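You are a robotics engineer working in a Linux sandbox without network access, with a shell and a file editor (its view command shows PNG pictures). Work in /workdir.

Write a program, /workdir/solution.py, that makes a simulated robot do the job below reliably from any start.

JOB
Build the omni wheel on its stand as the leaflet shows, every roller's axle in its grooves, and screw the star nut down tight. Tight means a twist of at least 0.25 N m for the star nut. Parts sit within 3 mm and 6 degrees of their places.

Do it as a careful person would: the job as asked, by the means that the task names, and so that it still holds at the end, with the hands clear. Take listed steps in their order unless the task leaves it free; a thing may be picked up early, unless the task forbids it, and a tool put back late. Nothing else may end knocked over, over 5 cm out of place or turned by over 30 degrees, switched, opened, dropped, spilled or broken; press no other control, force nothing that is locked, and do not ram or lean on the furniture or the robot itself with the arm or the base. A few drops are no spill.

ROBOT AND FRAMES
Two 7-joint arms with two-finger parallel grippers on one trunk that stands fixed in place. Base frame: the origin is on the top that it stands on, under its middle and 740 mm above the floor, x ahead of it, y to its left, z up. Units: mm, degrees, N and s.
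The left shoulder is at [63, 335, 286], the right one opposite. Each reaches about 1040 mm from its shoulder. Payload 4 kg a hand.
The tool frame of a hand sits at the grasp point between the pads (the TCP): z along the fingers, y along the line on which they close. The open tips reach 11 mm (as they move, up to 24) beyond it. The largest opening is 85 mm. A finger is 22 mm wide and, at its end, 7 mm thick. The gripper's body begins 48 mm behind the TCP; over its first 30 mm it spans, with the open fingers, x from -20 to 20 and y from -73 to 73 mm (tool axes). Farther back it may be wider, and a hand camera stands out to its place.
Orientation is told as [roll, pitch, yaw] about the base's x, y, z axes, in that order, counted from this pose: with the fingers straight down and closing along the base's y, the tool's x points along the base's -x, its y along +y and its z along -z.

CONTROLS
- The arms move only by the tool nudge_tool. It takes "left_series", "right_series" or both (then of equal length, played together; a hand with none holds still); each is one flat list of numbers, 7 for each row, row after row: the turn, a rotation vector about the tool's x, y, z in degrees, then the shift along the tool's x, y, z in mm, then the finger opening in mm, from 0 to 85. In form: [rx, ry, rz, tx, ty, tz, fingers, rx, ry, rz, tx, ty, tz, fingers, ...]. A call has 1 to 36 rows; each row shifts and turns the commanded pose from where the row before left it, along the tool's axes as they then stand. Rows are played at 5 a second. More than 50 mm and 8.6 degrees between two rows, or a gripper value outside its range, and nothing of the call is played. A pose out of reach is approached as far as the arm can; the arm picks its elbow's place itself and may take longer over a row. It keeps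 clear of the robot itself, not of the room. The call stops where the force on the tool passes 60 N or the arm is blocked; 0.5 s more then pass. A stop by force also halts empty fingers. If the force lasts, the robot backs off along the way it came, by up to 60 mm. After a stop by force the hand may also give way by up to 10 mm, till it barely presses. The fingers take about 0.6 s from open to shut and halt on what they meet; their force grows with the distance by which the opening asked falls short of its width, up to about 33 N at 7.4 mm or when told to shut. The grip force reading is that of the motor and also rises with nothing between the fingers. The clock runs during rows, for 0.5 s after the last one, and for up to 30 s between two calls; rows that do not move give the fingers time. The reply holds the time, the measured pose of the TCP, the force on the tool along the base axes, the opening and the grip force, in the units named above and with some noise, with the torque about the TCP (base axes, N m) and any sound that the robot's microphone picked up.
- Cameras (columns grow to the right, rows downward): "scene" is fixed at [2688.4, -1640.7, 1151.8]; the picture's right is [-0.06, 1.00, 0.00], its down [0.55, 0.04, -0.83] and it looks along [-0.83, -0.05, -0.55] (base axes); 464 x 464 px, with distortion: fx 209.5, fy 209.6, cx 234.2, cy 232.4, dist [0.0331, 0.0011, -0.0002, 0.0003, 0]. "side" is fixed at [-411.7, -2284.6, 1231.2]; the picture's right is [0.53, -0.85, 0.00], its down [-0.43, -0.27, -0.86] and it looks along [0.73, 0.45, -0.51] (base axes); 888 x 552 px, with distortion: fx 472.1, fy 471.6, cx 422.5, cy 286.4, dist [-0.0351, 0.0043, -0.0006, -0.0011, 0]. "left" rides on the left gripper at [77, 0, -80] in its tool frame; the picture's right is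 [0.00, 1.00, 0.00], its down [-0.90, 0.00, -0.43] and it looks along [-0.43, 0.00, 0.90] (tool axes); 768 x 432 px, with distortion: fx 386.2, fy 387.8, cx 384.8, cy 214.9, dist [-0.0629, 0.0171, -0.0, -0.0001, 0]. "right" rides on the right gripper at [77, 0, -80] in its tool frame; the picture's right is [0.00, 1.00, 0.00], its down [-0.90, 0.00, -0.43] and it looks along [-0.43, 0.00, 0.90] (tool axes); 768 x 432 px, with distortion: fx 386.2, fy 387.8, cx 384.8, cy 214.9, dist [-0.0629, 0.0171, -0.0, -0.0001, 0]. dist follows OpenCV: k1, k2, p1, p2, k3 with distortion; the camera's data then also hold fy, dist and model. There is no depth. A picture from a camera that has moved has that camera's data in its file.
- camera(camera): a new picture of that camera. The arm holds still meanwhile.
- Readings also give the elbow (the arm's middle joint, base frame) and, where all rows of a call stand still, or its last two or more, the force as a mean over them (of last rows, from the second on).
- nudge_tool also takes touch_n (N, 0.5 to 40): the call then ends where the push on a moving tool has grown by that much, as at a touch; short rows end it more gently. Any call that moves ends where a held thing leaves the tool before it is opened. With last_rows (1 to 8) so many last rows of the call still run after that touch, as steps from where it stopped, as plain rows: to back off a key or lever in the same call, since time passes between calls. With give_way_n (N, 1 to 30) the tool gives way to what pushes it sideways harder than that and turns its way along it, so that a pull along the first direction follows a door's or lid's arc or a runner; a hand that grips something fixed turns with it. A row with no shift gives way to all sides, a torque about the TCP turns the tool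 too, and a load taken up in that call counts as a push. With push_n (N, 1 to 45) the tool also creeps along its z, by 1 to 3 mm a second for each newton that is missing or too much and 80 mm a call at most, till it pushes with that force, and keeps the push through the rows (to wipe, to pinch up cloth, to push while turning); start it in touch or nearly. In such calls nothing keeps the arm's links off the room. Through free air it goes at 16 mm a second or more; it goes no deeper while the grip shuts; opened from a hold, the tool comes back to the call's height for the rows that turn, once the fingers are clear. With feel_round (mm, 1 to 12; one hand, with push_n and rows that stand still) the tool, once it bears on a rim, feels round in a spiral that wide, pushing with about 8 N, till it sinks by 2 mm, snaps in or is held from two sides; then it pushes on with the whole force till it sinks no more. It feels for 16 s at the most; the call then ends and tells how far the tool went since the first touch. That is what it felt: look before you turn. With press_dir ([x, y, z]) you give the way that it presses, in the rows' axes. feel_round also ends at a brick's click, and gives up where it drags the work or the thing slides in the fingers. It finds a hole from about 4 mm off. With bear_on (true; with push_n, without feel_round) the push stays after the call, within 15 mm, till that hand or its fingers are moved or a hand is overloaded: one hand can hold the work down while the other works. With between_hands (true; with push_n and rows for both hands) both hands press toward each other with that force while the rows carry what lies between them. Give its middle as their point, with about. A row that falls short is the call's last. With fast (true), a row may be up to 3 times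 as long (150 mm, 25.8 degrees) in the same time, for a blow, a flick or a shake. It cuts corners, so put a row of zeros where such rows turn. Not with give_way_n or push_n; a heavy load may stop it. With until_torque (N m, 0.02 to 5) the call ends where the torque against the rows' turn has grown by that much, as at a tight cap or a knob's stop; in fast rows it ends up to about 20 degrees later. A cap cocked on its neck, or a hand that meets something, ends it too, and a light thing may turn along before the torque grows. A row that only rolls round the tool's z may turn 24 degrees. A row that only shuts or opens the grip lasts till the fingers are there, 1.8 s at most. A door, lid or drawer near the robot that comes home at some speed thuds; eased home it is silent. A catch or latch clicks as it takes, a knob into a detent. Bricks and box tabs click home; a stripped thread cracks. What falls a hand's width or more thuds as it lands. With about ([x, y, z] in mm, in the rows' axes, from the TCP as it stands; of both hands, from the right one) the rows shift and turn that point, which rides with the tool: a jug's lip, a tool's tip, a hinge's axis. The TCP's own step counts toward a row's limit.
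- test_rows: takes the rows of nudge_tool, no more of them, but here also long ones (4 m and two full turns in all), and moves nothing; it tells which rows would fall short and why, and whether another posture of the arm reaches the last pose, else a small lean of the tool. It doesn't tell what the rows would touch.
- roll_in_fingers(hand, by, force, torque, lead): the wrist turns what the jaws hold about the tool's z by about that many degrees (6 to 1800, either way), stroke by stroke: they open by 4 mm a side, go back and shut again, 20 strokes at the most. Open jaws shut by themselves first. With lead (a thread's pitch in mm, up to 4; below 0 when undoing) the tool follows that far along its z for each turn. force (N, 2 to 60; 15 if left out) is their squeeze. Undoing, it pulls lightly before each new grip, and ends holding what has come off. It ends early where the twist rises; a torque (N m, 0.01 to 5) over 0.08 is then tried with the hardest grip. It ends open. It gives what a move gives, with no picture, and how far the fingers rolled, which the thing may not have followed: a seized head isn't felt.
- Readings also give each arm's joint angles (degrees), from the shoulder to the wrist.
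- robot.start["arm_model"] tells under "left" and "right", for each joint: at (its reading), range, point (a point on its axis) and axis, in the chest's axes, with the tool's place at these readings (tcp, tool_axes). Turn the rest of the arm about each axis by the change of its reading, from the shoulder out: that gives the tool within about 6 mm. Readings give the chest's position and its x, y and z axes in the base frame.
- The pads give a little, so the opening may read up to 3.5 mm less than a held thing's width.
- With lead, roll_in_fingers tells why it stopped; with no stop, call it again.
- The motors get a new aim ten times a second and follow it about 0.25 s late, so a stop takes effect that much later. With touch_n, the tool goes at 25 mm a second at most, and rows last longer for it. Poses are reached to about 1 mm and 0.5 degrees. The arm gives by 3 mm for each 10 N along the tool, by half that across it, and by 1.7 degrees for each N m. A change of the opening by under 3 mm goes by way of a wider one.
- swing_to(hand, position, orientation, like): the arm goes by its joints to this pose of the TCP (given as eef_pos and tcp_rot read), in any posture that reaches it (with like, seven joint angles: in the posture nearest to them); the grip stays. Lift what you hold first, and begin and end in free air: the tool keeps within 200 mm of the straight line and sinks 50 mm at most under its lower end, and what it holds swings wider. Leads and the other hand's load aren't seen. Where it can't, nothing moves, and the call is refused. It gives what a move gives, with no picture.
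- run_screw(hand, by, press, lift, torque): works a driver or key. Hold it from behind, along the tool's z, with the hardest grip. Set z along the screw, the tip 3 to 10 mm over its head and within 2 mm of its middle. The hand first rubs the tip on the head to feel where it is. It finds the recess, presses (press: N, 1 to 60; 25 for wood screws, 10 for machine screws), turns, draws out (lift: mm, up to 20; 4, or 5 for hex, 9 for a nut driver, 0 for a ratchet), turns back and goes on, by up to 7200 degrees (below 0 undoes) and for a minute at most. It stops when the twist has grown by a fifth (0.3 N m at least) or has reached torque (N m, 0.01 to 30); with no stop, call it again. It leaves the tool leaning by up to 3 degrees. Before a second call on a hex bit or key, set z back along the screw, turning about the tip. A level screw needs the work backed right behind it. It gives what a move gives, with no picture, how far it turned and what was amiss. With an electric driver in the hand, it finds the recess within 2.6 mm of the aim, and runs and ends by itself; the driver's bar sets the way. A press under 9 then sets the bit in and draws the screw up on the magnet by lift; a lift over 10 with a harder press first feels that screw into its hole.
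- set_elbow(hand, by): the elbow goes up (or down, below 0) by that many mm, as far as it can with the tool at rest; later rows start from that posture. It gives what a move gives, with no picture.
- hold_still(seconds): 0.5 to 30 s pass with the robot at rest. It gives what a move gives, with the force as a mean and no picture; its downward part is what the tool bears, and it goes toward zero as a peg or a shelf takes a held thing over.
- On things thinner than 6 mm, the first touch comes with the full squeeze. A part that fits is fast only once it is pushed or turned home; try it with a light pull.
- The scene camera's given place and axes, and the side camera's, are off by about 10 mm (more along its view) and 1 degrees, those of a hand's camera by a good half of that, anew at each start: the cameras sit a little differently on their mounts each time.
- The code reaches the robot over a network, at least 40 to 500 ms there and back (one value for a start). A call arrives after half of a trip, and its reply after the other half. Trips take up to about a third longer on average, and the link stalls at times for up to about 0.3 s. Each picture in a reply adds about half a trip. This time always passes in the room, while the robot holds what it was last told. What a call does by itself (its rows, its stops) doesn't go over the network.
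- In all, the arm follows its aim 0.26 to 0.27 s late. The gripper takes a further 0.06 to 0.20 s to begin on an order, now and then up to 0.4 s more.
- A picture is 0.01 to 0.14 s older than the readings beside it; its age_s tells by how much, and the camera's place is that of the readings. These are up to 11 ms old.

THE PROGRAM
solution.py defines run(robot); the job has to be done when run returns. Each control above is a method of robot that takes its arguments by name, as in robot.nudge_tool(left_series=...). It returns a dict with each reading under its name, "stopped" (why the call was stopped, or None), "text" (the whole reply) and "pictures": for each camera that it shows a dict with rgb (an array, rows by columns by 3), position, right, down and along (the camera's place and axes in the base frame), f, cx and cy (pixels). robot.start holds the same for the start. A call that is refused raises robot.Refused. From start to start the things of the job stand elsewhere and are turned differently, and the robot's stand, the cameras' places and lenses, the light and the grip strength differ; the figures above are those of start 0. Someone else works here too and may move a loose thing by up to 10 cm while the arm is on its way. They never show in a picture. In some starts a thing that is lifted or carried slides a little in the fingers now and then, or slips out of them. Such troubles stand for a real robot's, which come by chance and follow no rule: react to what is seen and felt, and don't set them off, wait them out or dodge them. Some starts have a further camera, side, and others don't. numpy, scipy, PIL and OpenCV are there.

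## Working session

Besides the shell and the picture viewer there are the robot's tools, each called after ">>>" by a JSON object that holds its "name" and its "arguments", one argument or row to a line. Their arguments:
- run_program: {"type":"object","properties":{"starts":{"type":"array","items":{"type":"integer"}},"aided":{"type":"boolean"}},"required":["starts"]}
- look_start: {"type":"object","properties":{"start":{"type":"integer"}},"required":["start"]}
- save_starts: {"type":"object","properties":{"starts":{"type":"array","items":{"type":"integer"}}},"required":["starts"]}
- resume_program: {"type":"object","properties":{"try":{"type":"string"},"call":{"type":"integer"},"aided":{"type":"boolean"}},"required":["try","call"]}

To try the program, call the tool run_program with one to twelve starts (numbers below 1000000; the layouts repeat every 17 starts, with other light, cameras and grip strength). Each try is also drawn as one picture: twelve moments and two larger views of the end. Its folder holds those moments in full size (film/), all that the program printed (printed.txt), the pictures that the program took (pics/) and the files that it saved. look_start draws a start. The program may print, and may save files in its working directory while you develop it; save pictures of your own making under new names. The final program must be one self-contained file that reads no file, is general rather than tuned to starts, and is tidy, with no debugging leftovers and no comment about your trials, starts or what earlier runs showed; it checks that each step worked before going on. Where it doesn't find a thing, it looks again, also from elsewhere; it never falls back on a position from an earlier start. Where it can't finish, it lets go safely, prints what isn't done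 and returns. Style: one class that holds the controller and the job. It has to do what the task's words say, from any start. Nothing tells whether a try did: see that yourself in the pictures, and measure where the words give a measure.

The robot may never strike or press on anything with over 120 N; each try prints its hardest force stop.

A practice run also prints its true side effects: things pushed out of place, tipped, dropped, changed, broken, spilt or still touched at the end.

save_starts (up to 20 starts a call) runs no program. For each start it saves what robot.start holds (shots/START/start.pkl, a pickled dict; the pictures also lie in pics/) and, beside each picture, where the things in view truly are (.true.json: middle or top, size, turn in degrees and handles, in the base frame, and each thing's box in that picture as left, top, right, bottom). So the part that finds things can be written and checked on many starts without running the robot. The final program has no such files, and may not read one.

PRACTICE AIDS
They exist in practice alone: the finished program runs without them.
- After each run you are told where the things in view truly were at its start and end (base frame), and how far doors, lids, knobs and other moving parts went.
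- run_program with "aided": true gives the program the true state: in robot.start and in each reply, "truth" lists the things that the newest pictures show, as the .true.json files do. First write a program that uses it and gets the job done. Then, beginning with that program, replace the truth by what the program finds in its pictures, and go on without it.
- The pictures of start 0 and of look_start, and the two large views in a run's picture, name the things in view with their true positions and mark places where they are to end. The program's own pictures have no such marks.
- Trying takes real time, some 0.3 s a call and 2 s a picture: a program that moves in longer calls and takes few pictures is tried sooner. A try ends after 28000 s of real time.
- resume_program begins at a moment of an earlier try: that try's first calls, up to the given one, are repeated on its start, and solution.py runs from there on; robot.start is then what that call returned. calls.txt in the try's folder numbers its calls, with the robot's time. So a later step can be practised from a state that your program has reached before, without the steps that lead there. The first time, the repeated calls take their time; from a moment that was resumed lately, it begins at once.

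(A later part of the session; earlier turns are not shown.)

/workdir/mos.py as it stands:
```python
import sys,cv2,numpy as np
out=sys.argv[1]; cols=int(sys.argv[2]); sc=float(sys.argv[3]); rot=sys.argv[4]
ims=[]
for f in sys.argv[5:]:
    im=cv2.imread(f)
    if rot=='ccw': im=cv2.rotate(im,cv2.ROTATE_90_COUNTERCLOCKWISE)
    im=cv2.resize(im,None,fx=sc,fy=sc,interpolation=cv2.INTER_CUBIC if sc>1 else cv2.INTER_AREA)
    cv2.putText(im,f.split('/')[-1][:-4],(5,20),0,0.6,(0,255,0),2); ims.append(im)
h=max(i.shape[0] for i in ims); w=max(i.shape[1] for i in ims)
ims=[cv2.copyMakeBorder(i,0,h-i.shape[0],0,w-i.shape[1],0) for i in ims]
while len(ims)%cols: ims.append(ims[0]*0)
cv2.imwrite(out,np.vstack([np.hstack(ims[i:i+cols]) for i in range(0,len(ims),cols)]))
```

```bash
cd /workdir; cat > dev/base.py <<'E'
import numpy as np, pickle, time
from scipy.spatial.transform import Rotation as Rot
R0=np.diag([-1.,1.,-1.])
def rpy2R(r): return Rot.from_euler('xyz',r,degrees=True).as_matrix()@R0
def R2rpy(R): return Rot.from_matrix(R@R0.T).as_euler('xyz',degrees=True)
def unit(v): v=np.asarray(v,float); return v/np.linalg.norm(v)
CAMP=np.array([77.,0,-80]); CAMR=np.array([[0,1,0],[-.9028,0,-.43],[-.43,0,.9028]]).T
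def lookpose(campos,target,down):
    campos=np.array(campos,float)
    a=unit(np.array(target,float)-campos); d=np.array(down,float); d=unit(d-a*(d@a)); r=np.cross(d,a)
    R=np.array([r,d,a]).T@CAMR.T
    return np.array(campos)-R@CAMP,R
def extra(r):
    return [l for l in r['text'].split('\n') if not l.startswith(('t:','left_','right_','chest'))]
class B:
    def __init__(s,robot):
        s.r=robot; s.last=robot.start; s.log=[]
        s.cmd={h:(np.array(robot.start[h+'_eef_pos']),rpy2R(robot.start[h+'_tcp_rot'])) for h in('left','right')}
        s.g={h:85. for h in('left','right')}
    def pose(s,h): return np.array(s.last[h+'_eef_pos']),rpy2R(s.last[h+'_tcp_rot'])
    def rows(s,p0,Ra,p,R,g,step=45,ang=8):
        rv=Rot.from_matrix(Ra.T@R).as_rotvec()
        n=int(max(1,np.ceil(np.linalg.norm(p-p0)/step),np.ceil(np.degrees(np.linalg.norm(rv))/ang)))
        out=[];Rc=Ra
        for i in range(n):
            out.append(list(np.degrees(rv/n))+list(Rc.T@(p-p0)/n)+[g]); Rc=Rc@Rot.from_rotvec(rv/n).as_matrix()
        return out
    def move(s,h,p,R=None,g=None,step=45,ang=8,still=2,test=True,**kw):
        p0,Ra=s.cmd[h]; p=np.array(p,float); R=Ra if R is None else R
        if g is not None: s.g[h]=g
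        rows=s.rows(p0,Ra,p,R,s.g[h],step,ang)+[[0]*6+[s.g[h]]]*still
        if test:
            t=s.r.test_rows(**{h+'_series':[float(x) for r in rows[:36] for x in r]})
            if not hasattr(s,'shown'): s.shown=1; print('TEST',{k:v for k,v in t.items() if k!='truth'})
            if 'short' in t['text'] and 'no row' not in t['text'].lower():
                print('TEST',p.round(),R2rpy(R).round(),t['text'])
        for i in range(0,len(rows),36):
            s.last=s.r.nudge_tool(**{h+'_series':[float(x) for r in rows[i:i+36] for x in r]},**kw)
            if s.last['stopped']: break
        pm,Rm=s.pose(h)
        off=np.linalg.norm(pm-p)>3 or np.degrees(Rot.from_matrix(Rm.T@R).magnitude())>1.5
        s.cmd[h]=(p,R) if not (s.last['stopped'] or off) else (pm,Rm)
        print(h,'t',s.last['t'],'to',p.round(1),R2rpy(R).round(1),'err',(pm-p).round(1),np.degrees(Rot.from_matrix(Rm@R.T).as_rotvec()).round(1),'F',s.last[h+'_wrist_force'],'w',s.last[h+'_grip_width'],'q',s.last[h+'_joint angles'],s.last['stopped'],extra(s.last))
        s.ok=not (s.last['stopped'] or off)
        return s.last
    def pic(s,h,tag=''):
        r=s.r.camera(camera=h); s.log.append((tag,r['pictures'][h],{k:v for k,v in s.last.items() if k!='pictures'},r.get('truth'))); return r['pictures'][h]
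    def save(s,name): pickle.dump(s.log,open(name,'wb'))
def rz(a): return Rot.from_euler('z',a,degrees=True).as_matrix()
E
cat dev/base.py > solution.py; cat >> solution.py <<'E'
def run(robot):
    b=B(robot)
    T=robot.start['truth']
    print([(t['name'],t['centre']) for t in T])
    b.move('left',[480,46,420]); b.move('left',[500,330,430])
    b.move('right',[480,-350,350])
    def orbit(tag,tg,views):
        tg=np.array(tg,float)
        for d,dist,yaw in views:
            p,R=lookpose(tg+unit(d)*dist,tg,rz(yaw)@[1,0,0])
            c=b.cmd['right'][0]
            if np.linalg.norm(c[:2]-p[:2])>110:
                b.move('right',[c[0],c[1],max(c[2],230)],still=0); b.move('right',[p[0],p[1],max(p[2],230)],R,still=0)
            b.move('right',p,R,still=4); b.pic('right',tag)
    orbit('orange',[505,-312,18],[([0,0,1],200,0),([0,0,1],155,0),([0,0,1],160,-45),([0,0,1],160,-90),([0,-.6,.8],170,-90),([0,-.6,.8],170,-20),([-.5,-.5,.7],170,0),([-.7,0,.7],170,0),([-.5,.3,.8],180,30),([0,0,1],180,60)])
    orbit('roller',[316,-260,29],[([0,0,1],230,0),([0,0,1],150,0),([-.4,0,.9],150,0),([0,-.6,.8],150,0),([.5,0,.8],150,0),([0,0,1],150,-60)])
    orbit('roller',[308,-320,29],[([0,-.85,.5],150,0),([0,-.85,.5],150,-20)])
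    orbit('stand',[491,-84,100],[([0,0,1],250,0),([0,0,1],190,0),([0,-.6,.8],200,0),([0,-.9,.4],200,0),([-.5,-.5,.7],200,0),([-.7,0,.7],200,0)])
    orbit('yellow',[704,-280,30],[([-.1,0,1],160,0),([-.6,0,.8],160,0),([-.4,-.5,.7],160,0),([-.4,-.3,.8],160,-40)])
    b.move('right',[600,-280,300],R0)
    b.save('explore.pkl')
E
```

```text
(no output)
```

>>> {"name": "run_program", "arguments": {
  "starts": [7],
  "aided": true
}}

```text
start 7: the program ran to its end; ended at 98 s after 104 calls; force stops 0; side effects: none; picture: runs/003_start7/film.png
truly, at the start (base frame, mm): wheel stand middle [491.0, -84.0, 69.0], turned 176.0 degrees; rubber roller middle [230.0, -128.0, 29.0], turned -7.0 degrees; rubber roller middle [223.0, -188.0, 29.0], turned -7.0 degrees; rubber roller middle [215.0, -247.0, 29.0], turned -7.0 degrees; rubber roller middle [207.0, -307.0, 29.0], turned -7.0 degrees; rubber roller middle [331.0, -141.0, 29.0], turned -7.0 degrees; rubber roller middle [324.0, -201.0, 29.0], turned -7.0 degrees; rubber roller middle [316.0, -260.0, 29.0], turned -7.0 degrees; rubber roller middle [308.0, -320.0, 29.0], turned -7.0 degrees; wheel plate middle [505.0, -312.0, 9.0], turned -83.0 degrees; wheel plate middle [748.0, -89.0, 28.0], turned 17.0 degrees; wheel plate middle [704.0, -280.0, 22.0], turned 148.0 degrees; star nut middle [883.0, -288.0, 20.0], turned 36.0 degrees; omni wheel leaflet middle [470.0, 149.0, 133.0], turned 9.0 degrees; omni wheel parts board middle [269.0, -223.0, 16.0], turned -7.0 degrees; green main board middle [510.0, 32.0, -176.0], turned 90.0 degrees
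truly, at the end (base frame, mm): wheel stand middle [491.0, -84.0, 69.0], turned 176.0 degrees; rubber roller middle [230.0, -128.0, 29.0], turned -7.0 degrees; rubber roller middle [223.0, -188.0, 29.0], turned -7.0 degrees; rubber roller middle [215.0, -247.0, 29.0], turned -7.0 degrees; rubber roller middle [207.0, -307.0, 29.0], turned -7.0 degrees; rubber roller middle [331.0, -141.0, 29.0], turned -7.0 degrees; rubber roller middle [324.0, -201.0, 29.0], turned -7.0 degrees; rubber roller middle [316.0, -260.0, 29.0], turned -7.0 degrees; rubber roller middle [308.0, -320.0, 29.0], turned -7.0 degrees; wheel plate middle [505.0, -312.0, 9.0], turned -83.0 degrees; wheel plate middle [748.0, -89.0, 28.0], turned 17.0 degrees; wheel plate middle [704.0, -280.0, 22.0], turned 148.0 degrees; star nut middle [883.0, -288.0, 20.0], turned 36.0 degrees; omni wheel parts board middle [780.0, -185.0, 5.0], turned -5.0 degrees; omni wheel leaflet middle [470.0, 149.0, 133.0], turned 9.0 degrees; omni wheel parts board middle [269.0, -223.0, 16.0], turned -7.0 degrees
8, 0.0, -0.2] w 85.1 q [95.5, 37.4, 86.9, 108.8, -40.9, 53.7, -175.4] None ["right joints allow a turn about the tool's z of: [20.0, -360.0]"]
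TEST [ 734. -280.  230.] [-0. 20.  0.] right hand would fall short: row 7, 8 (row 7: joint 6, 7 at its end (1 is at the shoulder); short by 28.0 mm and 3.0 degrees; no clear posture reaches the last pose from here; it does with the tool turned by [0.0, -30.0, 0.0] degrees about the base axes)
right t 85.0 to [ 733.5 -280.   230. ] [-0.  19.8  0. ] err [-60.7  40.7  -1.3] [ 0.3 -8.3  0. ] F [-0.8, -0.3, -0.7] w 85.1 q [17.9, 65.9, 72.5, 22.6, -64.1, 117.3, -175.2] None ['right hand out of reach, approached as far as the arm can: row 7 (row 7: joint 6, 7 at its end (1 is at the shoulder); short by 28.0 mm and 3.0 degrees)', "right joints allow a turn about the tool's z of: [0.0, -350.0]"]
TEST [ 734. -280.   88.] [-0. 20.  0.] right hand would fall short: row 1, 2, 3, 4 (row 1: joint 6, 7 at its end (1 is at the shoulder); short by 20.0 mm and 1.0 degrees; no clear posture reaches the last pose from here; it does with the tool turned by [20.0, -21.0, -7.0] degrees about the base axes)
right t 86.2 to [ 733.5 -280.    87.9] [-0.  19.8  0. ] err [-55.6  33.5 122.3] [ 0.2 -7.7  0.1] F [-1.2, 0.9, 0.3] w 85.1 q [17.1, 68.2, 76.0, 21.7, -68.0, 117.2, -174.7] None ['right hand out of reach, approached as far as the arm can: row 1 (row 1: joint 6, 7 at its end (1 is at the shoulder); short by 20.0 mm and 1.0 degrees)', "right joints allow a turn about the tool's z of: [0.0, -350.0]"]
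right t 89.1 to [ 699.3 -280.    94.8] [  0.  -11.4   0. ] err [ 1.   0.  -1.3] [-0.3  0.3  0.2] F [0.5, -0.5, -0.2] w 85.1 q [37.0, 69.8, 79.8, 74.9, -74.2, 76.8, -143.4] None ["right joints allow a turn about the tool's z of: [30.0, -360.0]"]
right t 92.0 to [ 712.8 -317.4   82.4] [35.5  0.4  0.3] err [ 1.1  1.1 -0.5] [-0.1  0.1  0.2] F [-0.3, -0.3, 1.3] w 85.1 q [3.1, 74.4, 59.3, 46.6, -85.3, 101.9, -143.9] None ["right joints allow a turn about the tool's z of: [30.0, -320.0]"]
right t 94.8 to [ 706.1 -321.5   80. ] [ 32.7  15.8 -30.1] err [ 1.   2.  -0.4] [-0.2  0.1  0.2] F [0.0, -0.1, 0.1] w 85.1 q [6.2, 72.0, 60.1, 58.0, -86.6, 98.1, -170.3] None ["right joints allow a turn about the tool's z of: [0.0, -340.0]"]
right t 97.7 to [ 600. -280.  300.] [0. 0. 0.] err [2.6 1.2 0.8] [ 0.   0.  -0.1] F [0.3, -0.6, 0.8] w 85.1 q [37.4, 50.7, 84.2, 63.1, -52.1, 102.5, -152.2] None ["right joints allow a turn about the tool's z of: [30.0, -360.0]"]
```

```bash
cd /workdir; cut -c1-330 runs/003_start7/printed.txt | sed -e "s/\[\"right joints allow.*//" | sed -n 2,75p | cut -c1-260 | grep -v "^TEST \[" | awk 'NR<14 || /reach/' ; ls runs/003_start7/pics/*.png | tr '\n' ' '
```

```text
TEST {'stopped': None, 'text': 'every row is in reach', 'every row is in reach': '', 'pictures': {}}
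left t 2.1 to [480.  46. 420.] [0. 0. 0.] err [ 0.1 -0.6  0.7] [0. 0. 0.] F [-1.1, 0.2, 0.6] w 85.3 q [24.9, 30.1, -20.7, 46.9, 10.5, 104.4, 139.7] None ["left joints allow a turn about the tool's z of: [40.0, -340.0]"]
left t 4.7 to [500. 330. 430.] [0. 0. 0.] err [-1.5 -1.2 -1. ] [0. 0. 0.] F [0.0, -0.5, -0.1] w 85.3 q [-10.6, 18.8, -16.9, 62.2, 5.4, 99.7, 175.5] None ["left joints allow a turn about the tool's z of: [0.0, -360.0]"]
right t 6.5 to [ 480. -350.  350.] [ 0.  -0.1  0. ] err [0.5 0.6 0.4] [-0.1 -0.  -0. ] F [0.0, 0.0, 0.5] w 85.1 q [34.7, 18.9, 53.7, 82.5, -15.1, 86.1, -161.5] None 
right t 9.4 to [ 540.1 -312.   112.7] [ 0.  25.5  0. ] err [-0.4  0.1 -1.8] [ 0.  -0.2  0.3] F [0.0, 0.2, 0.4] w 85.1 q [20.2, 57.5, 41.9, 66.5, -28.3, 92.6, -160.4] None 
right t 11.4 to [ 540.1 -312.    67.7] [ 0.  25.5  0. ] err [-0.1  1.6 -2. ] [ 0.  -0.2  0.2] F [0.6, 0.3, -0.6] w 85.1 q [20.2, 61.0, 40.7, 68.2, -30.0, 87.9, -159.9] None 
right t 14.5 to [ 529.8 -336.8   72.7] [  0.   25.5 -45. ] err [-0.1  0.4 -0.2] [-0.2  0.   0.1] F [0.4, -0.6, -0.8] w 85.1 q [20.4, 66.5, 66.3, 79.3, -59.1, 98.4, -175.6] None 
right t 16.2 to [ 505.  -347.1   72.7] [  0.   25.5 -90. ] err [15.1  5.7 -0.7] [-0.1 -0.2 30.1] F [-0.7, -0.1, -0.8] w 85.1 q [23.6, 80.8, 91.6, 87.3, -79.1, 117.3, -175.5] None ['right hand out of reach, approached as far as the arm can: row 3 (row 3: joint 
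right t 17.5 to [ 505.  -378.9   48.7] [  0.   62.3 -90. ] err [12.3 34.  21.5] [-32.8  -9.8  26.7] F [0.2, -0.4, -0.1] w 85.1 q [21.0, 79.9, 88.6, 87.5, -79.1, 117.6, -175.1] None ['right hand out of reach, approached as far as the arm can: row 1 (row 1: join
right t 21.0 to [ 538.7 -358.7   63.8] [41.5 29.7  3.7] err [-0.1 -0.3  0.5] [0.  0.  0.1] F [-0.5, -0.3, 0.1] w 85.1 q [-4.3, 72.5, 41.9, 58.2, -56.3, 112.0, -143.7] None 
right t 23.8 to [ 502.9 -354.8   77.9] [35.6 -3.8 -2.7] err [-1.1  0.3  0.5] [-0.   0.2 -0.2] F [0.0, 0.0, 0.4] w 85.1 q [-1.1, 48.9, 39.5, 103.9, -63.4, 75.5, -107.1] None 
right t 26.7 to [ 484.1 -312.    88.6] [ -0.  -19.5  -0. ] err [-1.  -0.4  0.7] [-0.3  0.1  0. ] F [0.7, -0.6, -0.1] w 85.1 q [39.2, 32.7, 49.4, 129.6, -76.1, 25.0, -108.7] None 
right t 29.7 to [ 493.7 -267.9   86.8] [-32.8   7.5  25.2] err [0.6 1.1 0.5] [-0.1  0.1 -0.2] F [-0.4, 0.5, -0.3] w 85.1 q [70.8, 63.3, 72.6, 105.5, -33.2, 50.2, -144.7] None 
right t 65.4 to [526.1 -84.  244.7] [ 0.  25.5  0. ] err [-15.5 -21.4  -1.7] [ 4.5  0.5 -0.8] F [-0.3, -0.3, 0.4] w 85.1 q [40.8, 55.9, 62.4, 53.7, -49.8, 117.6, -175.6] None ['right hand out of reach, approached as far as the arm can: row 8 (row 8: joint 6, 7
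right t 66.4 to [526.1 -84.  244.7] [ 0.  25.5  0. ] err [-14.8 -20.8  -2. ] [ 4.6  0.5 -0.8] F [-0.8, -0.2, 0.3] w 85.1 q [40.6, 55.9, 62.3, 53.4, -49.9, 117.7, -175.7] None ['right hand out of reach, approached as far as the arm can: row 1 (row 1: joint 6, 7
right t 85.0 to [ 733.5 -280.   230. ] [-0.  19.8  0. ] err [-60.7  40.7  -1.3] [ 0.3 -8.3  0. ] F [-0.8, -0.3, -0.7] w 85.1 q [17.9, 65.9, 72.5, 22.6, -64.1, 117.3, -175.2] None ['right hand out of reach, approached as far as the arm can: row 7 (row 7: joint 
right t 86.2 to [ 733.5 -280.    87.9] [-0.  19.8  0. ] err [-55.6  33.5 122.3] [ 0.2 -7.7  0.1] F [-1.2, 0.9, 0.3] w 85.1 q [17.1, 68.2, 76.0, 21.7, -68.0, 117.2, -174.7] None ['right hand out of reach, approached as far as the arm can: row 1 (row 1: joint 6,
runs/003_start7/pics/000_left.png runs/003_start7/pics/000_right.png runs/003_start7/pics/000_scene.png runs/003_start7/pics/000_side.png runs/003_start7/pics/010_right.png runs/003_start7/pics/013_right.png runs/003_start7/pics/017_right.png runs/003_start7/pics/020_right.png runs/003_start7/pics/024_right.png runs/003_start7/pics/027_right.png runs/003_start7/pics/031_right.png runs/003_start7/pics/034_right.png runs/003_start7/pics/038_right.png runs/003_start7/pics/041_right.png runs/003_start7/pics/049_right.png runs/003_start7/pics/053_right.png runs/003_start7/pics/056_right.png runs/003_start7/pics/060_right.png runs/003_start7/pics/063_right.png runs/003_start7/pics/067_right.png runs/003_start7/pics/070_right.png runs/003_start7/pics/074_right.png runs/003_start7/pics/082_right.png runs/003_start7/pics/085_right.png runs/003_start7/pics/089_right.png runs/003_start7/pics/092_right.png runs/003_start7/pics/096_right.png runs/003_start7/pics/099_right.png runs/003_start7/pics/107_right.png runs/003_start7/pics/110_right.png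 runs/003_start7/pics/114_right.png runs/003_start7/pics/117_right.png 
```

```bash
cd /workdir; P=runs/003_start7/pics; python3 mos.py view/a.png 2 1 no $P/013_right.png $P/027_right.png $P/053_right.png $P/060_right.png $P/063_right.png $P/070_right.png;  python3 mos.py view/b.png 2 1 no $P/085_right.png $P/092_right.png $P/096_right.png $P/099_right.png $P/110_right.png $P/114_right.png
```

```text
(no output)
```

View /workdir/view/a.png

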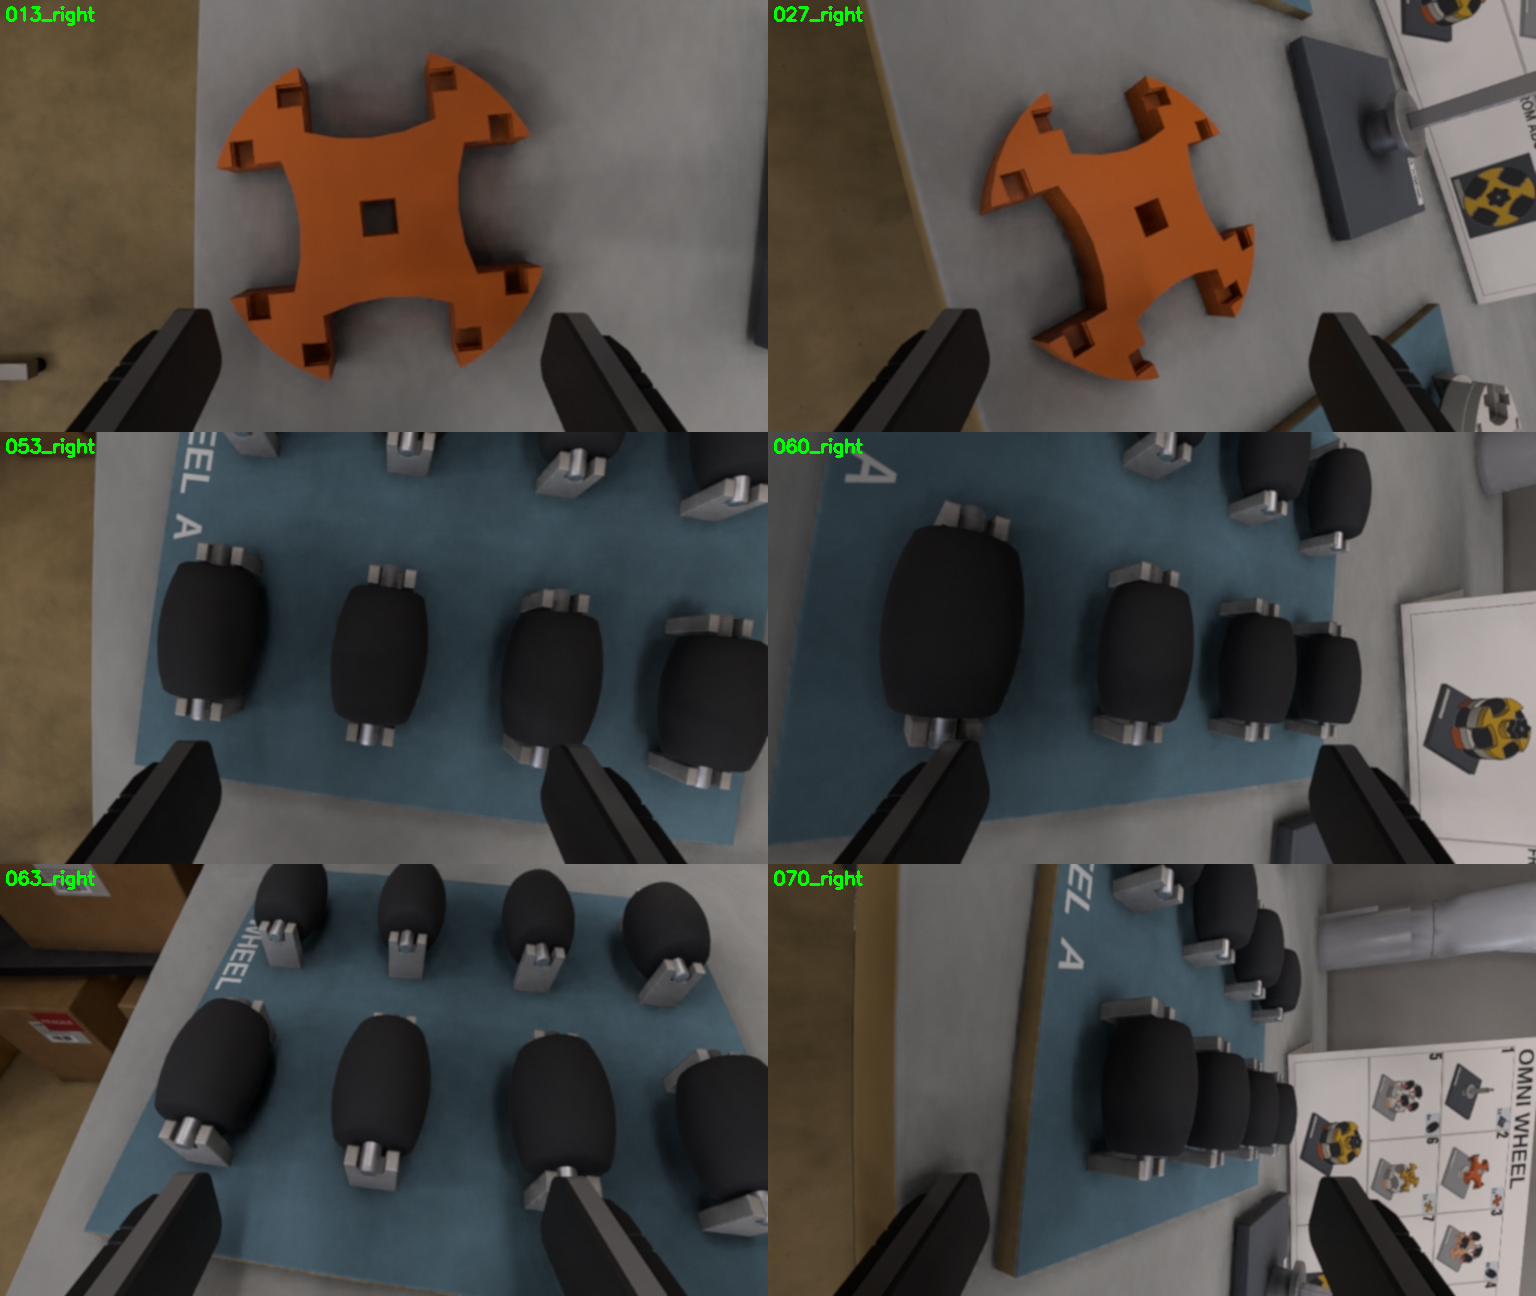

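View /workdir/view/b.png

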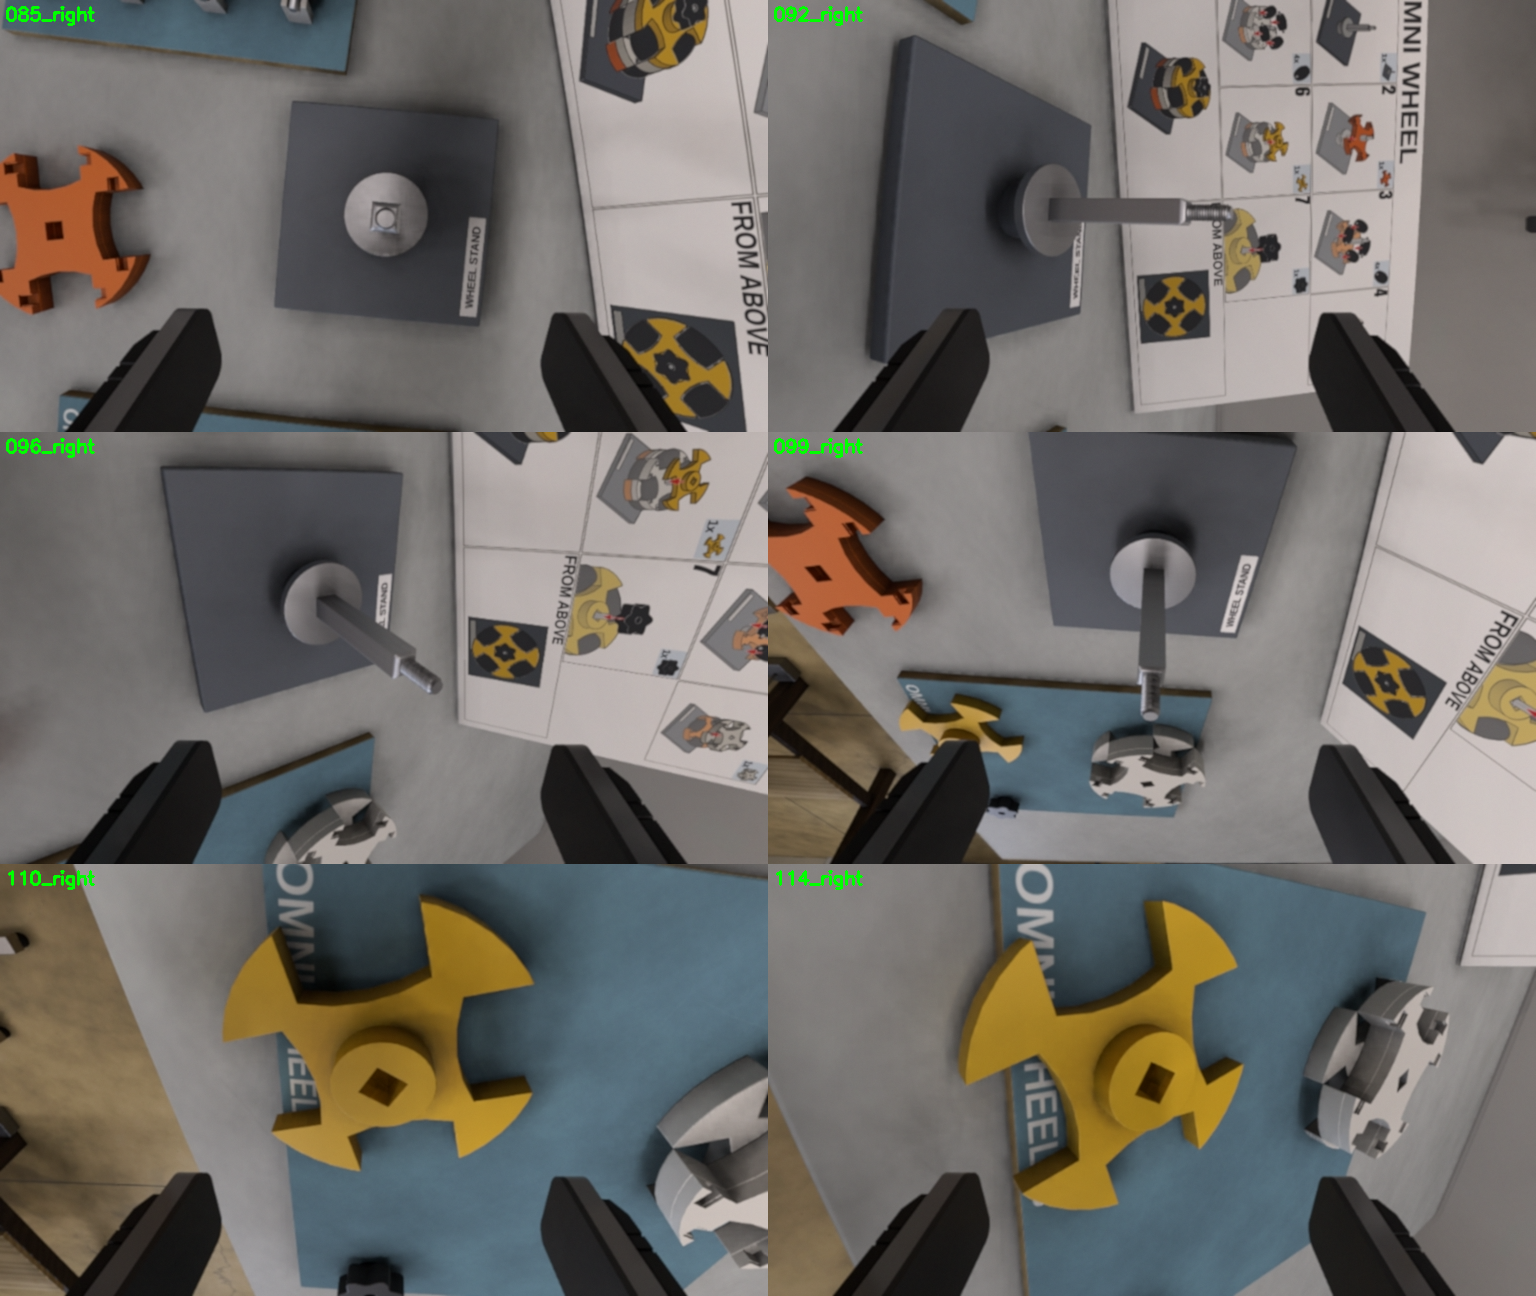

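```bash
cd /workdir; cat > dev/cam.py <<'E'
import numpy as np, cv2
from scipy.spatial.transform import Rotation as Rot
class Cam:
    def __init__(s,pic,dp=np.zeros(3),dr=np.zeros(3)):
        s.pic=pic; s.rgb=pic['rgb']
        R=np.array([pic['right'],pic['down'],pic['along']]).T
        u,_,vt=np.linalg.svd(R); s.R0=u@vt; s.p0=np.array(pic['position'],float)
        s.f=np.array([pic['f'],pic.get('fy',pic['f'])]); s.c=np.array([pic['cx'],pic['cy']]); s.d=np.array(pic.get('dist',[0]*5),float)
        s.set(dp,dr)
    def set(s,dp,dr):
        s.p=s.p0+s.R0@dp; s.R=s.R0@Rot.from_rotvec(dr).as_matrix()
    def proj(s,X):
        Y=(X-s.p)@s.R; x=Y[...,0]/Y[...,2]; y=Y[...,1]/Y[...,2]; r2=x*x+y*y
        k1,k2,p1,p2,k3=s.d; g=1+r2*(k1+r2*(k2+r2*k3))
        return np.stack([x*g+2*p1*x*y+p2*(r2+2*x*x),y*g+p1*(r2+2*y*y)+2*p2*x*y],-1)*s.f+s.c
    def ray(s,uv):
        K=np.array([[s.f[0],0,s.c[0]],[0,s.f[1],s.c[1]],[0,0,1]])
        xy=cv2.undistortPoints(np.array(uv,float).reshape(-1,1,2),K,s.d).reshape(-1,2)
        d=np.c_[xy,np.ones(len(xy))]@s.R.T
        return d/np.linalg.norm(d,axis=1)[:,None]
    def onplane(s,uv,z):
        d=s.ray(uv); return s.p+d*((z-s.p[2])/d[:,2])[:,None]
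    def ortho(s,c,z,half,res,yaw=0):
        a=np.arange(-half,half+1e-6,res); U,V=np.meshgrid(a,-a); ca,sa=np.cos(np.radians(yaw)),np.sin(np.radians(yaw))
        X=np.stack([c[0]+ca*U-sa*V,c[1]+sa*U+ca*V,0*U+z],-1); uv=s.proj(X).astype(np.float32)
        return cv2.remap(s.rgb,uv[...,0],uv[...,1],cv2.INTER_CUBIC)
def tri(cams,uvs):
    A=np.zeros((3,3));b=np.zeros(3)
    for c,uv in zip(cams,uvs):
        d=c.ray([uv])[0]; M=np.eye(3)-np.outer(d,d); A+=M; b+=M@c.p
    return np.linalg.solve(A,b)
E
cat > dev/ba.py <<'E'
import sys,pickle; sys.path.insert(0,'/workdir/dev')
from cam import *
from scipy.optimize import least_squares
np.set_printoptions(precision=3,suppress=True)
log=pickle.load(open(sys.argv[1],'rb'))
cams=[Cam(l[1]) for l in log if l[0]!='other']
sift=cv2.SIFT_create(contrastThreshold=0.015)
F=[]
for c in cams:
    g=cv2.cvtColor(c.rgb,cv2.COLOR_RGB2GRAY); m=np.full(g.shape,255,np.uint8); m[290:,:240]=0; m[290:,520:]=0
    k,d=sift.detectAndCompute(g,m); F.append((np.array([x.pt for x in k])-0.25,d))
bf=cv2.BFMatcher(); M=[]
for i in range(len(cams)):
  for j in range(i):
    if np.linalg.norm(cams[i].p-cams[j].p)<30: continue
    ms=[a for a,b in bf.knnMatch(F[i][1],F[j][1],2) if a.distance<0.6*b.distance]
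    if len(ms)>5: M.append((i,j,F[i][0][[m.queryIdx for m in ms]],F[j][0][[m.trainIdx for m in ms]]))
def res(x):
    for c in cams:c.set(x[:3],x[3:6]/100)
    out=[]
    for i,j,a,b in M:
        da=cams[i].ray(a);db=cams[j].ray(b);t=cams[j].p-cams[i].p
        na=np.cross(t,db);nb=np.cross(t,da)
        out.append((da*na).sum(1)/np.sqrt((na**2).sum(1)+(nb**2).sum(1))*386)
    return np.concatenate(out)
x=np.zeros(6)
for fs in (10,3,1,.4):
    x=least_squares(res,x,loss='cauchy',f_scale=fs).x; r=res(x); print(x,len(r),np.median(abs(r)),(abs(r)<1).mean())
np.save(sys.argv[1]+'.he.npy',np.r_[x[:3],x[3:]/100])
E
python3 dev/ba.py runs/003_start7/explore.pkl
```

```text
[-0.565 -1.128 20.53  -0.992  0.303 -0.71 ] 2582 0.6286026909203067 0.6080557707203718
[ 0.474 -0.53  17.91  -0.369 -0.158 -0.901] 2582 0.38706116231952414 0.6432997676219985
[ 1.121 -1.012 17.661 -0.424 -0.34  -0.939] 2582 0.36323856571871205 0.6467854376452362
[ 1.223 -1.021 17.592 -0.411 -0.355 -0.957] 2582 0.3691805490918518 0.6475600309837335
```

```bash
cd /workdir; cat > dev/o1.py <<'E'
import sys,pickle; sys.path.insert(0,'/workdir/dev')
from cam import *
log=pickle.load(open('runs/003_start7/explore.pkl','rb'))
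def grid(im,half,res,step=10):
    im=im[:,:,::-1].copy(); im=np.clip(im*1.5,0,255).astype(np.uint8)
    ov=im.copy()
    for v in range(-int(half//step)*step,int(half)+1,step):
        q=int(round((v+half)/res)); cv2.line(ov,(q,0),(q,im.shape[0]),(0,255,255),1); cv2.line(ov,(0,q),(im.shape[1],q),(0,255,255),1)
        cv2.putText(im,str(v),(q+2,12),0,.4,(255,255,255),1); cv2.putText(im,str(-v),(2,q-2),0,.4,(255,255,255),1)
    return cv2.addWeighted(im,.8,ov,.2,0)
if __name__=='__main__':
    a=grid(Cam(log[1][1]).ortho([505,-312],18,65,.15,-83),65,.15)
    b=grid(Cam(log[25][1]).ortho([704,-280],22,65,.15,148),65,.15)
    cv2.imwrite('view/a.png',np.hstack([a,b]))
E
python3 dev/o1.py
```

```text
(no output)
```

View /workdir/view/a.png

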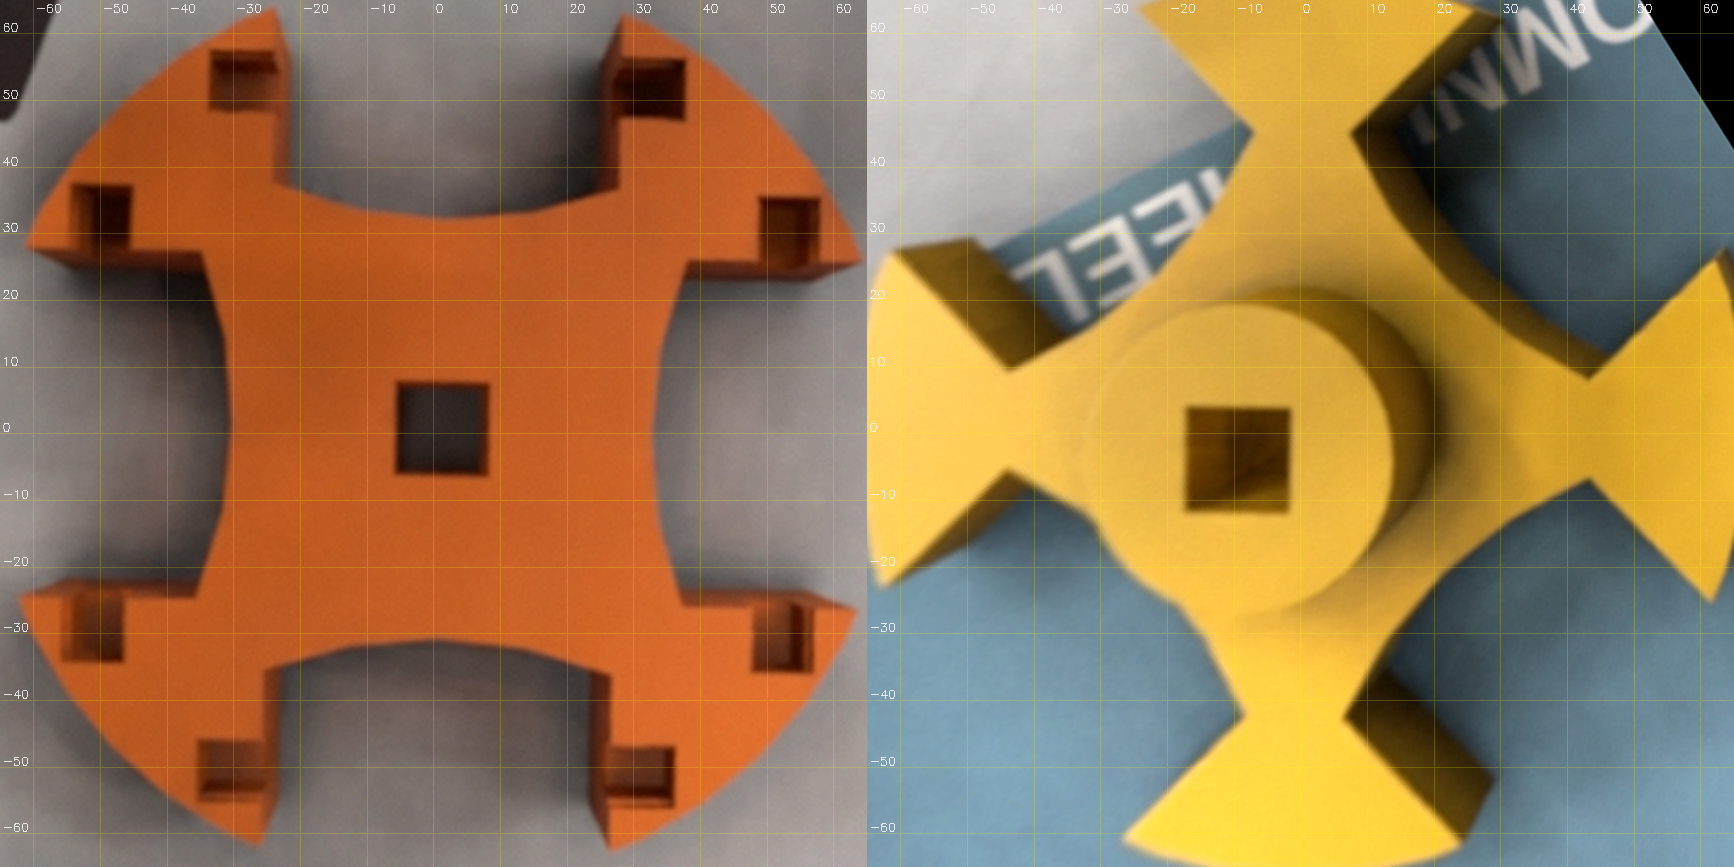

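```bash
cd /workdir; cat > dev/o2.py <<'E'
import sys,pickle; sys.path.insert(0,'/workdir/dev')
from o1 import *
he=np.load('runs/003_start7/explore.pkl.he.npy')
C=lambda i:Cam(log[i][1],he[:3],he[3:])
a=grid(C(1).ortho([505,-312],18,65,.15,-83),65,.15)
b=grid(C(11).ortho([316,-260],29,65,.15,-7),65,.15)
cv2.imwrite('view/a.png',np.hstack([a,b]))
E
python3 dev/o2.py
```

```text
(no output)
```

View /workdir/view/a.png

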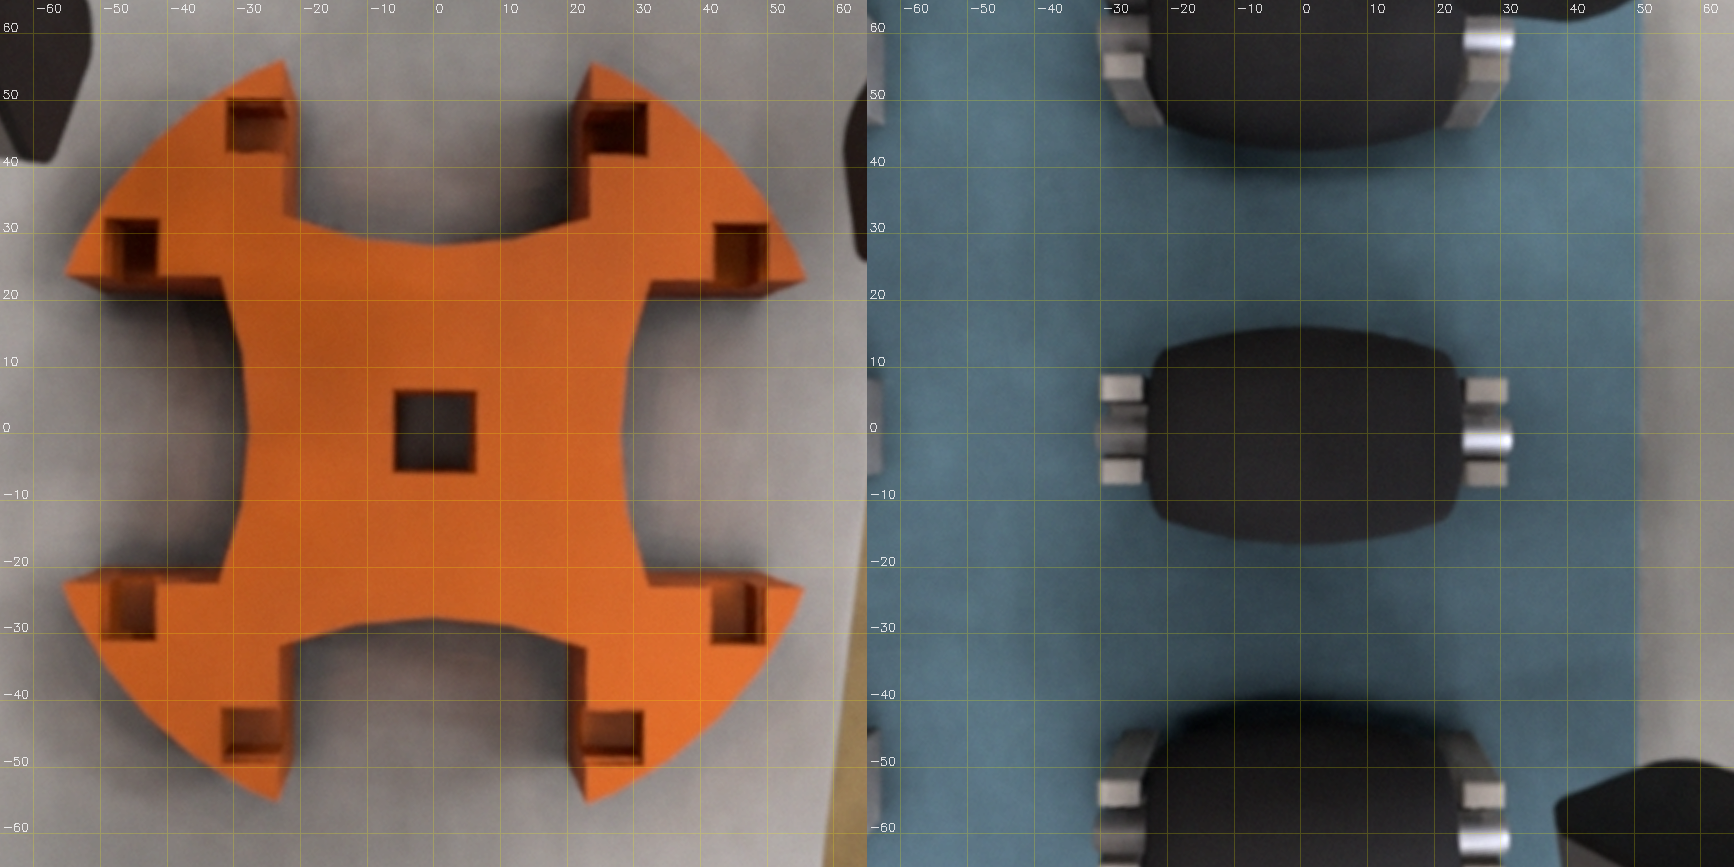

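```bash
cd /workdir; cat dev/base.py > solution.py; cat >> solution.py <<'E'
def run(robot):
    b=B(robot)
    b.move('left',[543,-6,420]); b.move('left',[500,330,430])
    b.move('right',[480,-350,330],rz(90)@R0); b.move('right',[520,-300,300],rz(175)@R0)
    def orbit(tag,tg,views,off=(0,0,0)):
        tg=np.array(tg,float)
        for d,dist,yaw in views:
            p,R=lookpose(tg+unit(d)*dist,tg,rz(yaw)@[1,0,0])
            c=b.cmd['right'][0]
            if np.linalg.norm(c[:2]-p[:2])>110:
                b.move('right',[c[0],c[1],max(c[2],220)],still=0); b.move('right',[p[0],p[1],max(p[2],220)],R,still=0)
            b.move('right',p,R,still=4); b.pic('right',tag)
    orbit('survey',[560,-200,0],[([0,0,1],480,180)])
    orbit('survey',[760,-200,0],[([-.15,0,1],450,180)])
    orbit('survey',[300,-200,0],[([.2,0,1],400,180)])
    orbit('nut',[516,-298,19],[([0,0,1],150,180),([.6,0,.8],150,180),([0,-.7,.7],150,180),([-.5,-.2,.8],150,150),([0,0,1],150,90),([0,-.9,.4],150,120)])
    orbit('white',[703,-122,46],[([0,0,1],200,180),([0,0,1],155,180),([0,-.6,.8],170,180),([0,-.6,.8],170,120),([-.3,-.3,.8],170,150),([.3,0,.9],170,180),([0,-.85,.5],190,110)])
    orbit('orange',[667,-272,28],[([0,0,1],155,180),([0,-.5,.8],155,150),([.4,0,.9],155,180),([0,0,1],155,130)])
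    orbit('yellow',[888,-227,30],[([0,0,1],155,180),([-.5,0,.8],155,180),([-.4,-.5,.7],160,150)])
    orbit('stand',[510,-138,110],[([0,0,1],170,180),([0,-.6,.8],160,180),([0,-.9,.4],160,120),([.6,0,.8],160,180),([0,-.95,.15],170,90),([-.5,-.5,.7],160,150)])
    b.move('right',[520,-300,300],rz(175)@R0)
    b.move('right',[520,-100,400],rz(90)@R0)
    for yaw,g in ((90,85),(180,62),(135,32),(270,62)):
        b.move('right',[520,-100,400],rz(yaw)@R0,g=g,still=5)
        if yaw==90:
            p,R=lookpose([520,170,470],[520,-100,470],[0,0,-1]); print(p,R2rpy(R))
            r=robot.swing_to(hand='left',position=list(p),orientation=list(R2rpy(R))); print(r['text']); b.last=r
        b.pic('left','other')
    b.save('explore.pkl')
E
```

```text
(no output)
```

>>> {"name": "run_program", "arguments": {
  "starts": [0],
  "aided": true
}}

```text
start 0: the program crashed; ended at 118 s after 126 calls; force stops 0; side effects: none; picture: runs/004_start0/film.png
truly, at the start (base frame, mm): wheel stand middle [510.0, -138.0, 69.0], turned 0.0 degrees; rubber roller middle [204.0, -125.0, 29.0], turned -1.0 degrees; rubber roller middle [202.0, -185.0, 29.0], turned -1.0 degrees; rubber roller middle [201.0, -245.0, 29.0], turned -1.0 degrees; rubber roller middle [199.0, -305.0, 29.0], turned -1.0 degrees; rubber roller middle [306.0, -128.0, 29.0], turned -1.0 degrees; rubber roller middle [304.0, -188.0, 29.0], turned -1.0 degrees; rubber roller middle [303.0, -248.0, 29.0], turned -1.0 degrees; rubber roller middle [301.0, -308.0, 29.0], turned -1.0 degrees; wheel plate middle [667.0, -272.0, 19.0], turned -21.0 degrees; wheel plate middle [703.0, -122.0, 28.0], turned -8.0 degrees; wheel plate middle [888.0, -227.0, 22.0], turned -23.0 degrees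; star nut middle [516.0, -298.0, 10.0], turned 107.0 degrees; omni wheel leaflet middle [452.0, 105.0, 133.0], turned 9.0 degrees; omni wheel parts board middle [776.0, -200.0, 5.0], turned -2.0 degrees
truly, at the end (base frame, mm): wheel stand middle [510.0, -138.0, 69.0], turned 0.0 degrees; rubber roller middle [204.0, -125.0, 29.0], turned -1.0 degrees; rubber roller middle [202.0, -185.0, 29.0], turned -1.0 degrees; rubber roller middle [201.0, -245.0, 29.0], turned -1.0 degrees; rubber roller middle [199.0, -305.0, 29.0], turned -1.0 degrees; rubber roller middle [306.0, -128.0, 29.0], turned -1.0 degrees; rubber roller middle [304.0, -188.0, 29.0], turned -1.0 degrees; rubber roller middle [303.0, -248.0, 29.0], turned -1.0 degrees; rubber roller middle [301.0, -308.0, 29.0], turned -1.0 degrees; wheel plate middle [667.0, -272.0, 19.0], turned -21.0 degrees; wheel plate middle [736.0, -163.0, 28.0], turned -8.0 degrees; wheel plate middle [888.0, -227.0, 22.0], turned -23.0 degrees; star nut middle [516.0, -298.0, 10.0], turned 107.0 degrees; omni wheel leaflet middle [452.0, 105.0, 133.0], turned 9.0 degrees
w 85.2 q [-11.4, 68.2, -88.1, 74.3, -122.0, -99.1, 115.7] None ["right joints allow a turn about the tool's z of: [330.0, -60.0]"]
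right t 105.2 to [ 510.  -196.4  154.8] [  0.  -55.6  90. ] err [ 0.5  0.8 -1. ] [0.3 0.4 0.5] F [0.0, 1.2, -0.4] w 85.2 q [-54.4, 84.5, -88.9, 100.1, -142.6, -52.9, 62.2] None ["right joints allow a turn about the tool's z of: [260.0, -140.0]"]
TEST [ 455. -144.  144.] [-50.  25. 123.] right hand would fall short: row 11, 12 (row 11: joint 4 at its end (1 is at the shoulder); short by 7.0 mm and 8.0 degrees; no clear posture reaches the last pose from here; it does with the tool turned by [-9.0, 2.0, -12.0] degrees about the base axes)
right t 109.3 to [ 454.9 -144.3  143.8] [-50.4  24.9 123. ] err [11.2 -6.4  2.3] [ 9.7 12.8 -1.9] F [-0.4, -0.7, 0.0] w 85.2 q [-25.0, 61.5, -85.6, 144.8, -56.2, -74.2, -6.4] None ['right hand out of reach, approached as far as the arm can: row 11 (row 11: joint 4 at its end (1 is at the shoulder); short by 7.0 mm and 8.0 degrees)', "right joints allow a turn about the tool's z of: [190.0, -200.0]"]
right t 113.0 to [ 520. -300.  300.] [  0.   0. 175.] err [-1.3 -1.   1.9] [-0.1  0.1  0. ] F [0.4, 0.3, 1.1] w 85.2 q [-36.3, 50.9, -93.3, 79.4, -128.2, -99.4, 127.5] None ["right joints allow a turn about the tool's z of: [340.0, -60.0]"]
right t 116.2 to [ 520. -100.  400.] [ 0.  0. 90.] err [-2.4  0.9  1.2] [-0.3 -0.   0.1] F [0.3, 0.8, 0.2] w 85.2 q [2.8, 39.8, -65.2, 49.2, -142.3, -107.7, 41.2] None ["right joints allow a turn about the tool's z of: [230.0, -140.0]"]
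right t 118.0 to [ 520. -100.  400.] [ 0.  0. 90.] err [-2.5  0.8  1.2] [-0.3 -0.   0.1] F [0.3, 0.3, 0.5] w 85.2 q [2.8, 39.8, -65.3, 49.2, -142.3, -107.7, 41.3] None ["right joints allow a turn about the tool's z of: [230.0, -140.0]"]
[520.      64.666  434.8844] [-180.           64.53172813  -90.        ]
Traceback (most recent call last):
  File "solution.py", line 76, in run
    r=robot.swing_to(hand='left',position=list(p),orientation=list(R2rpy(R))); print(r['text']); b.last=r
Refused: it found no way there; nothing moved
```

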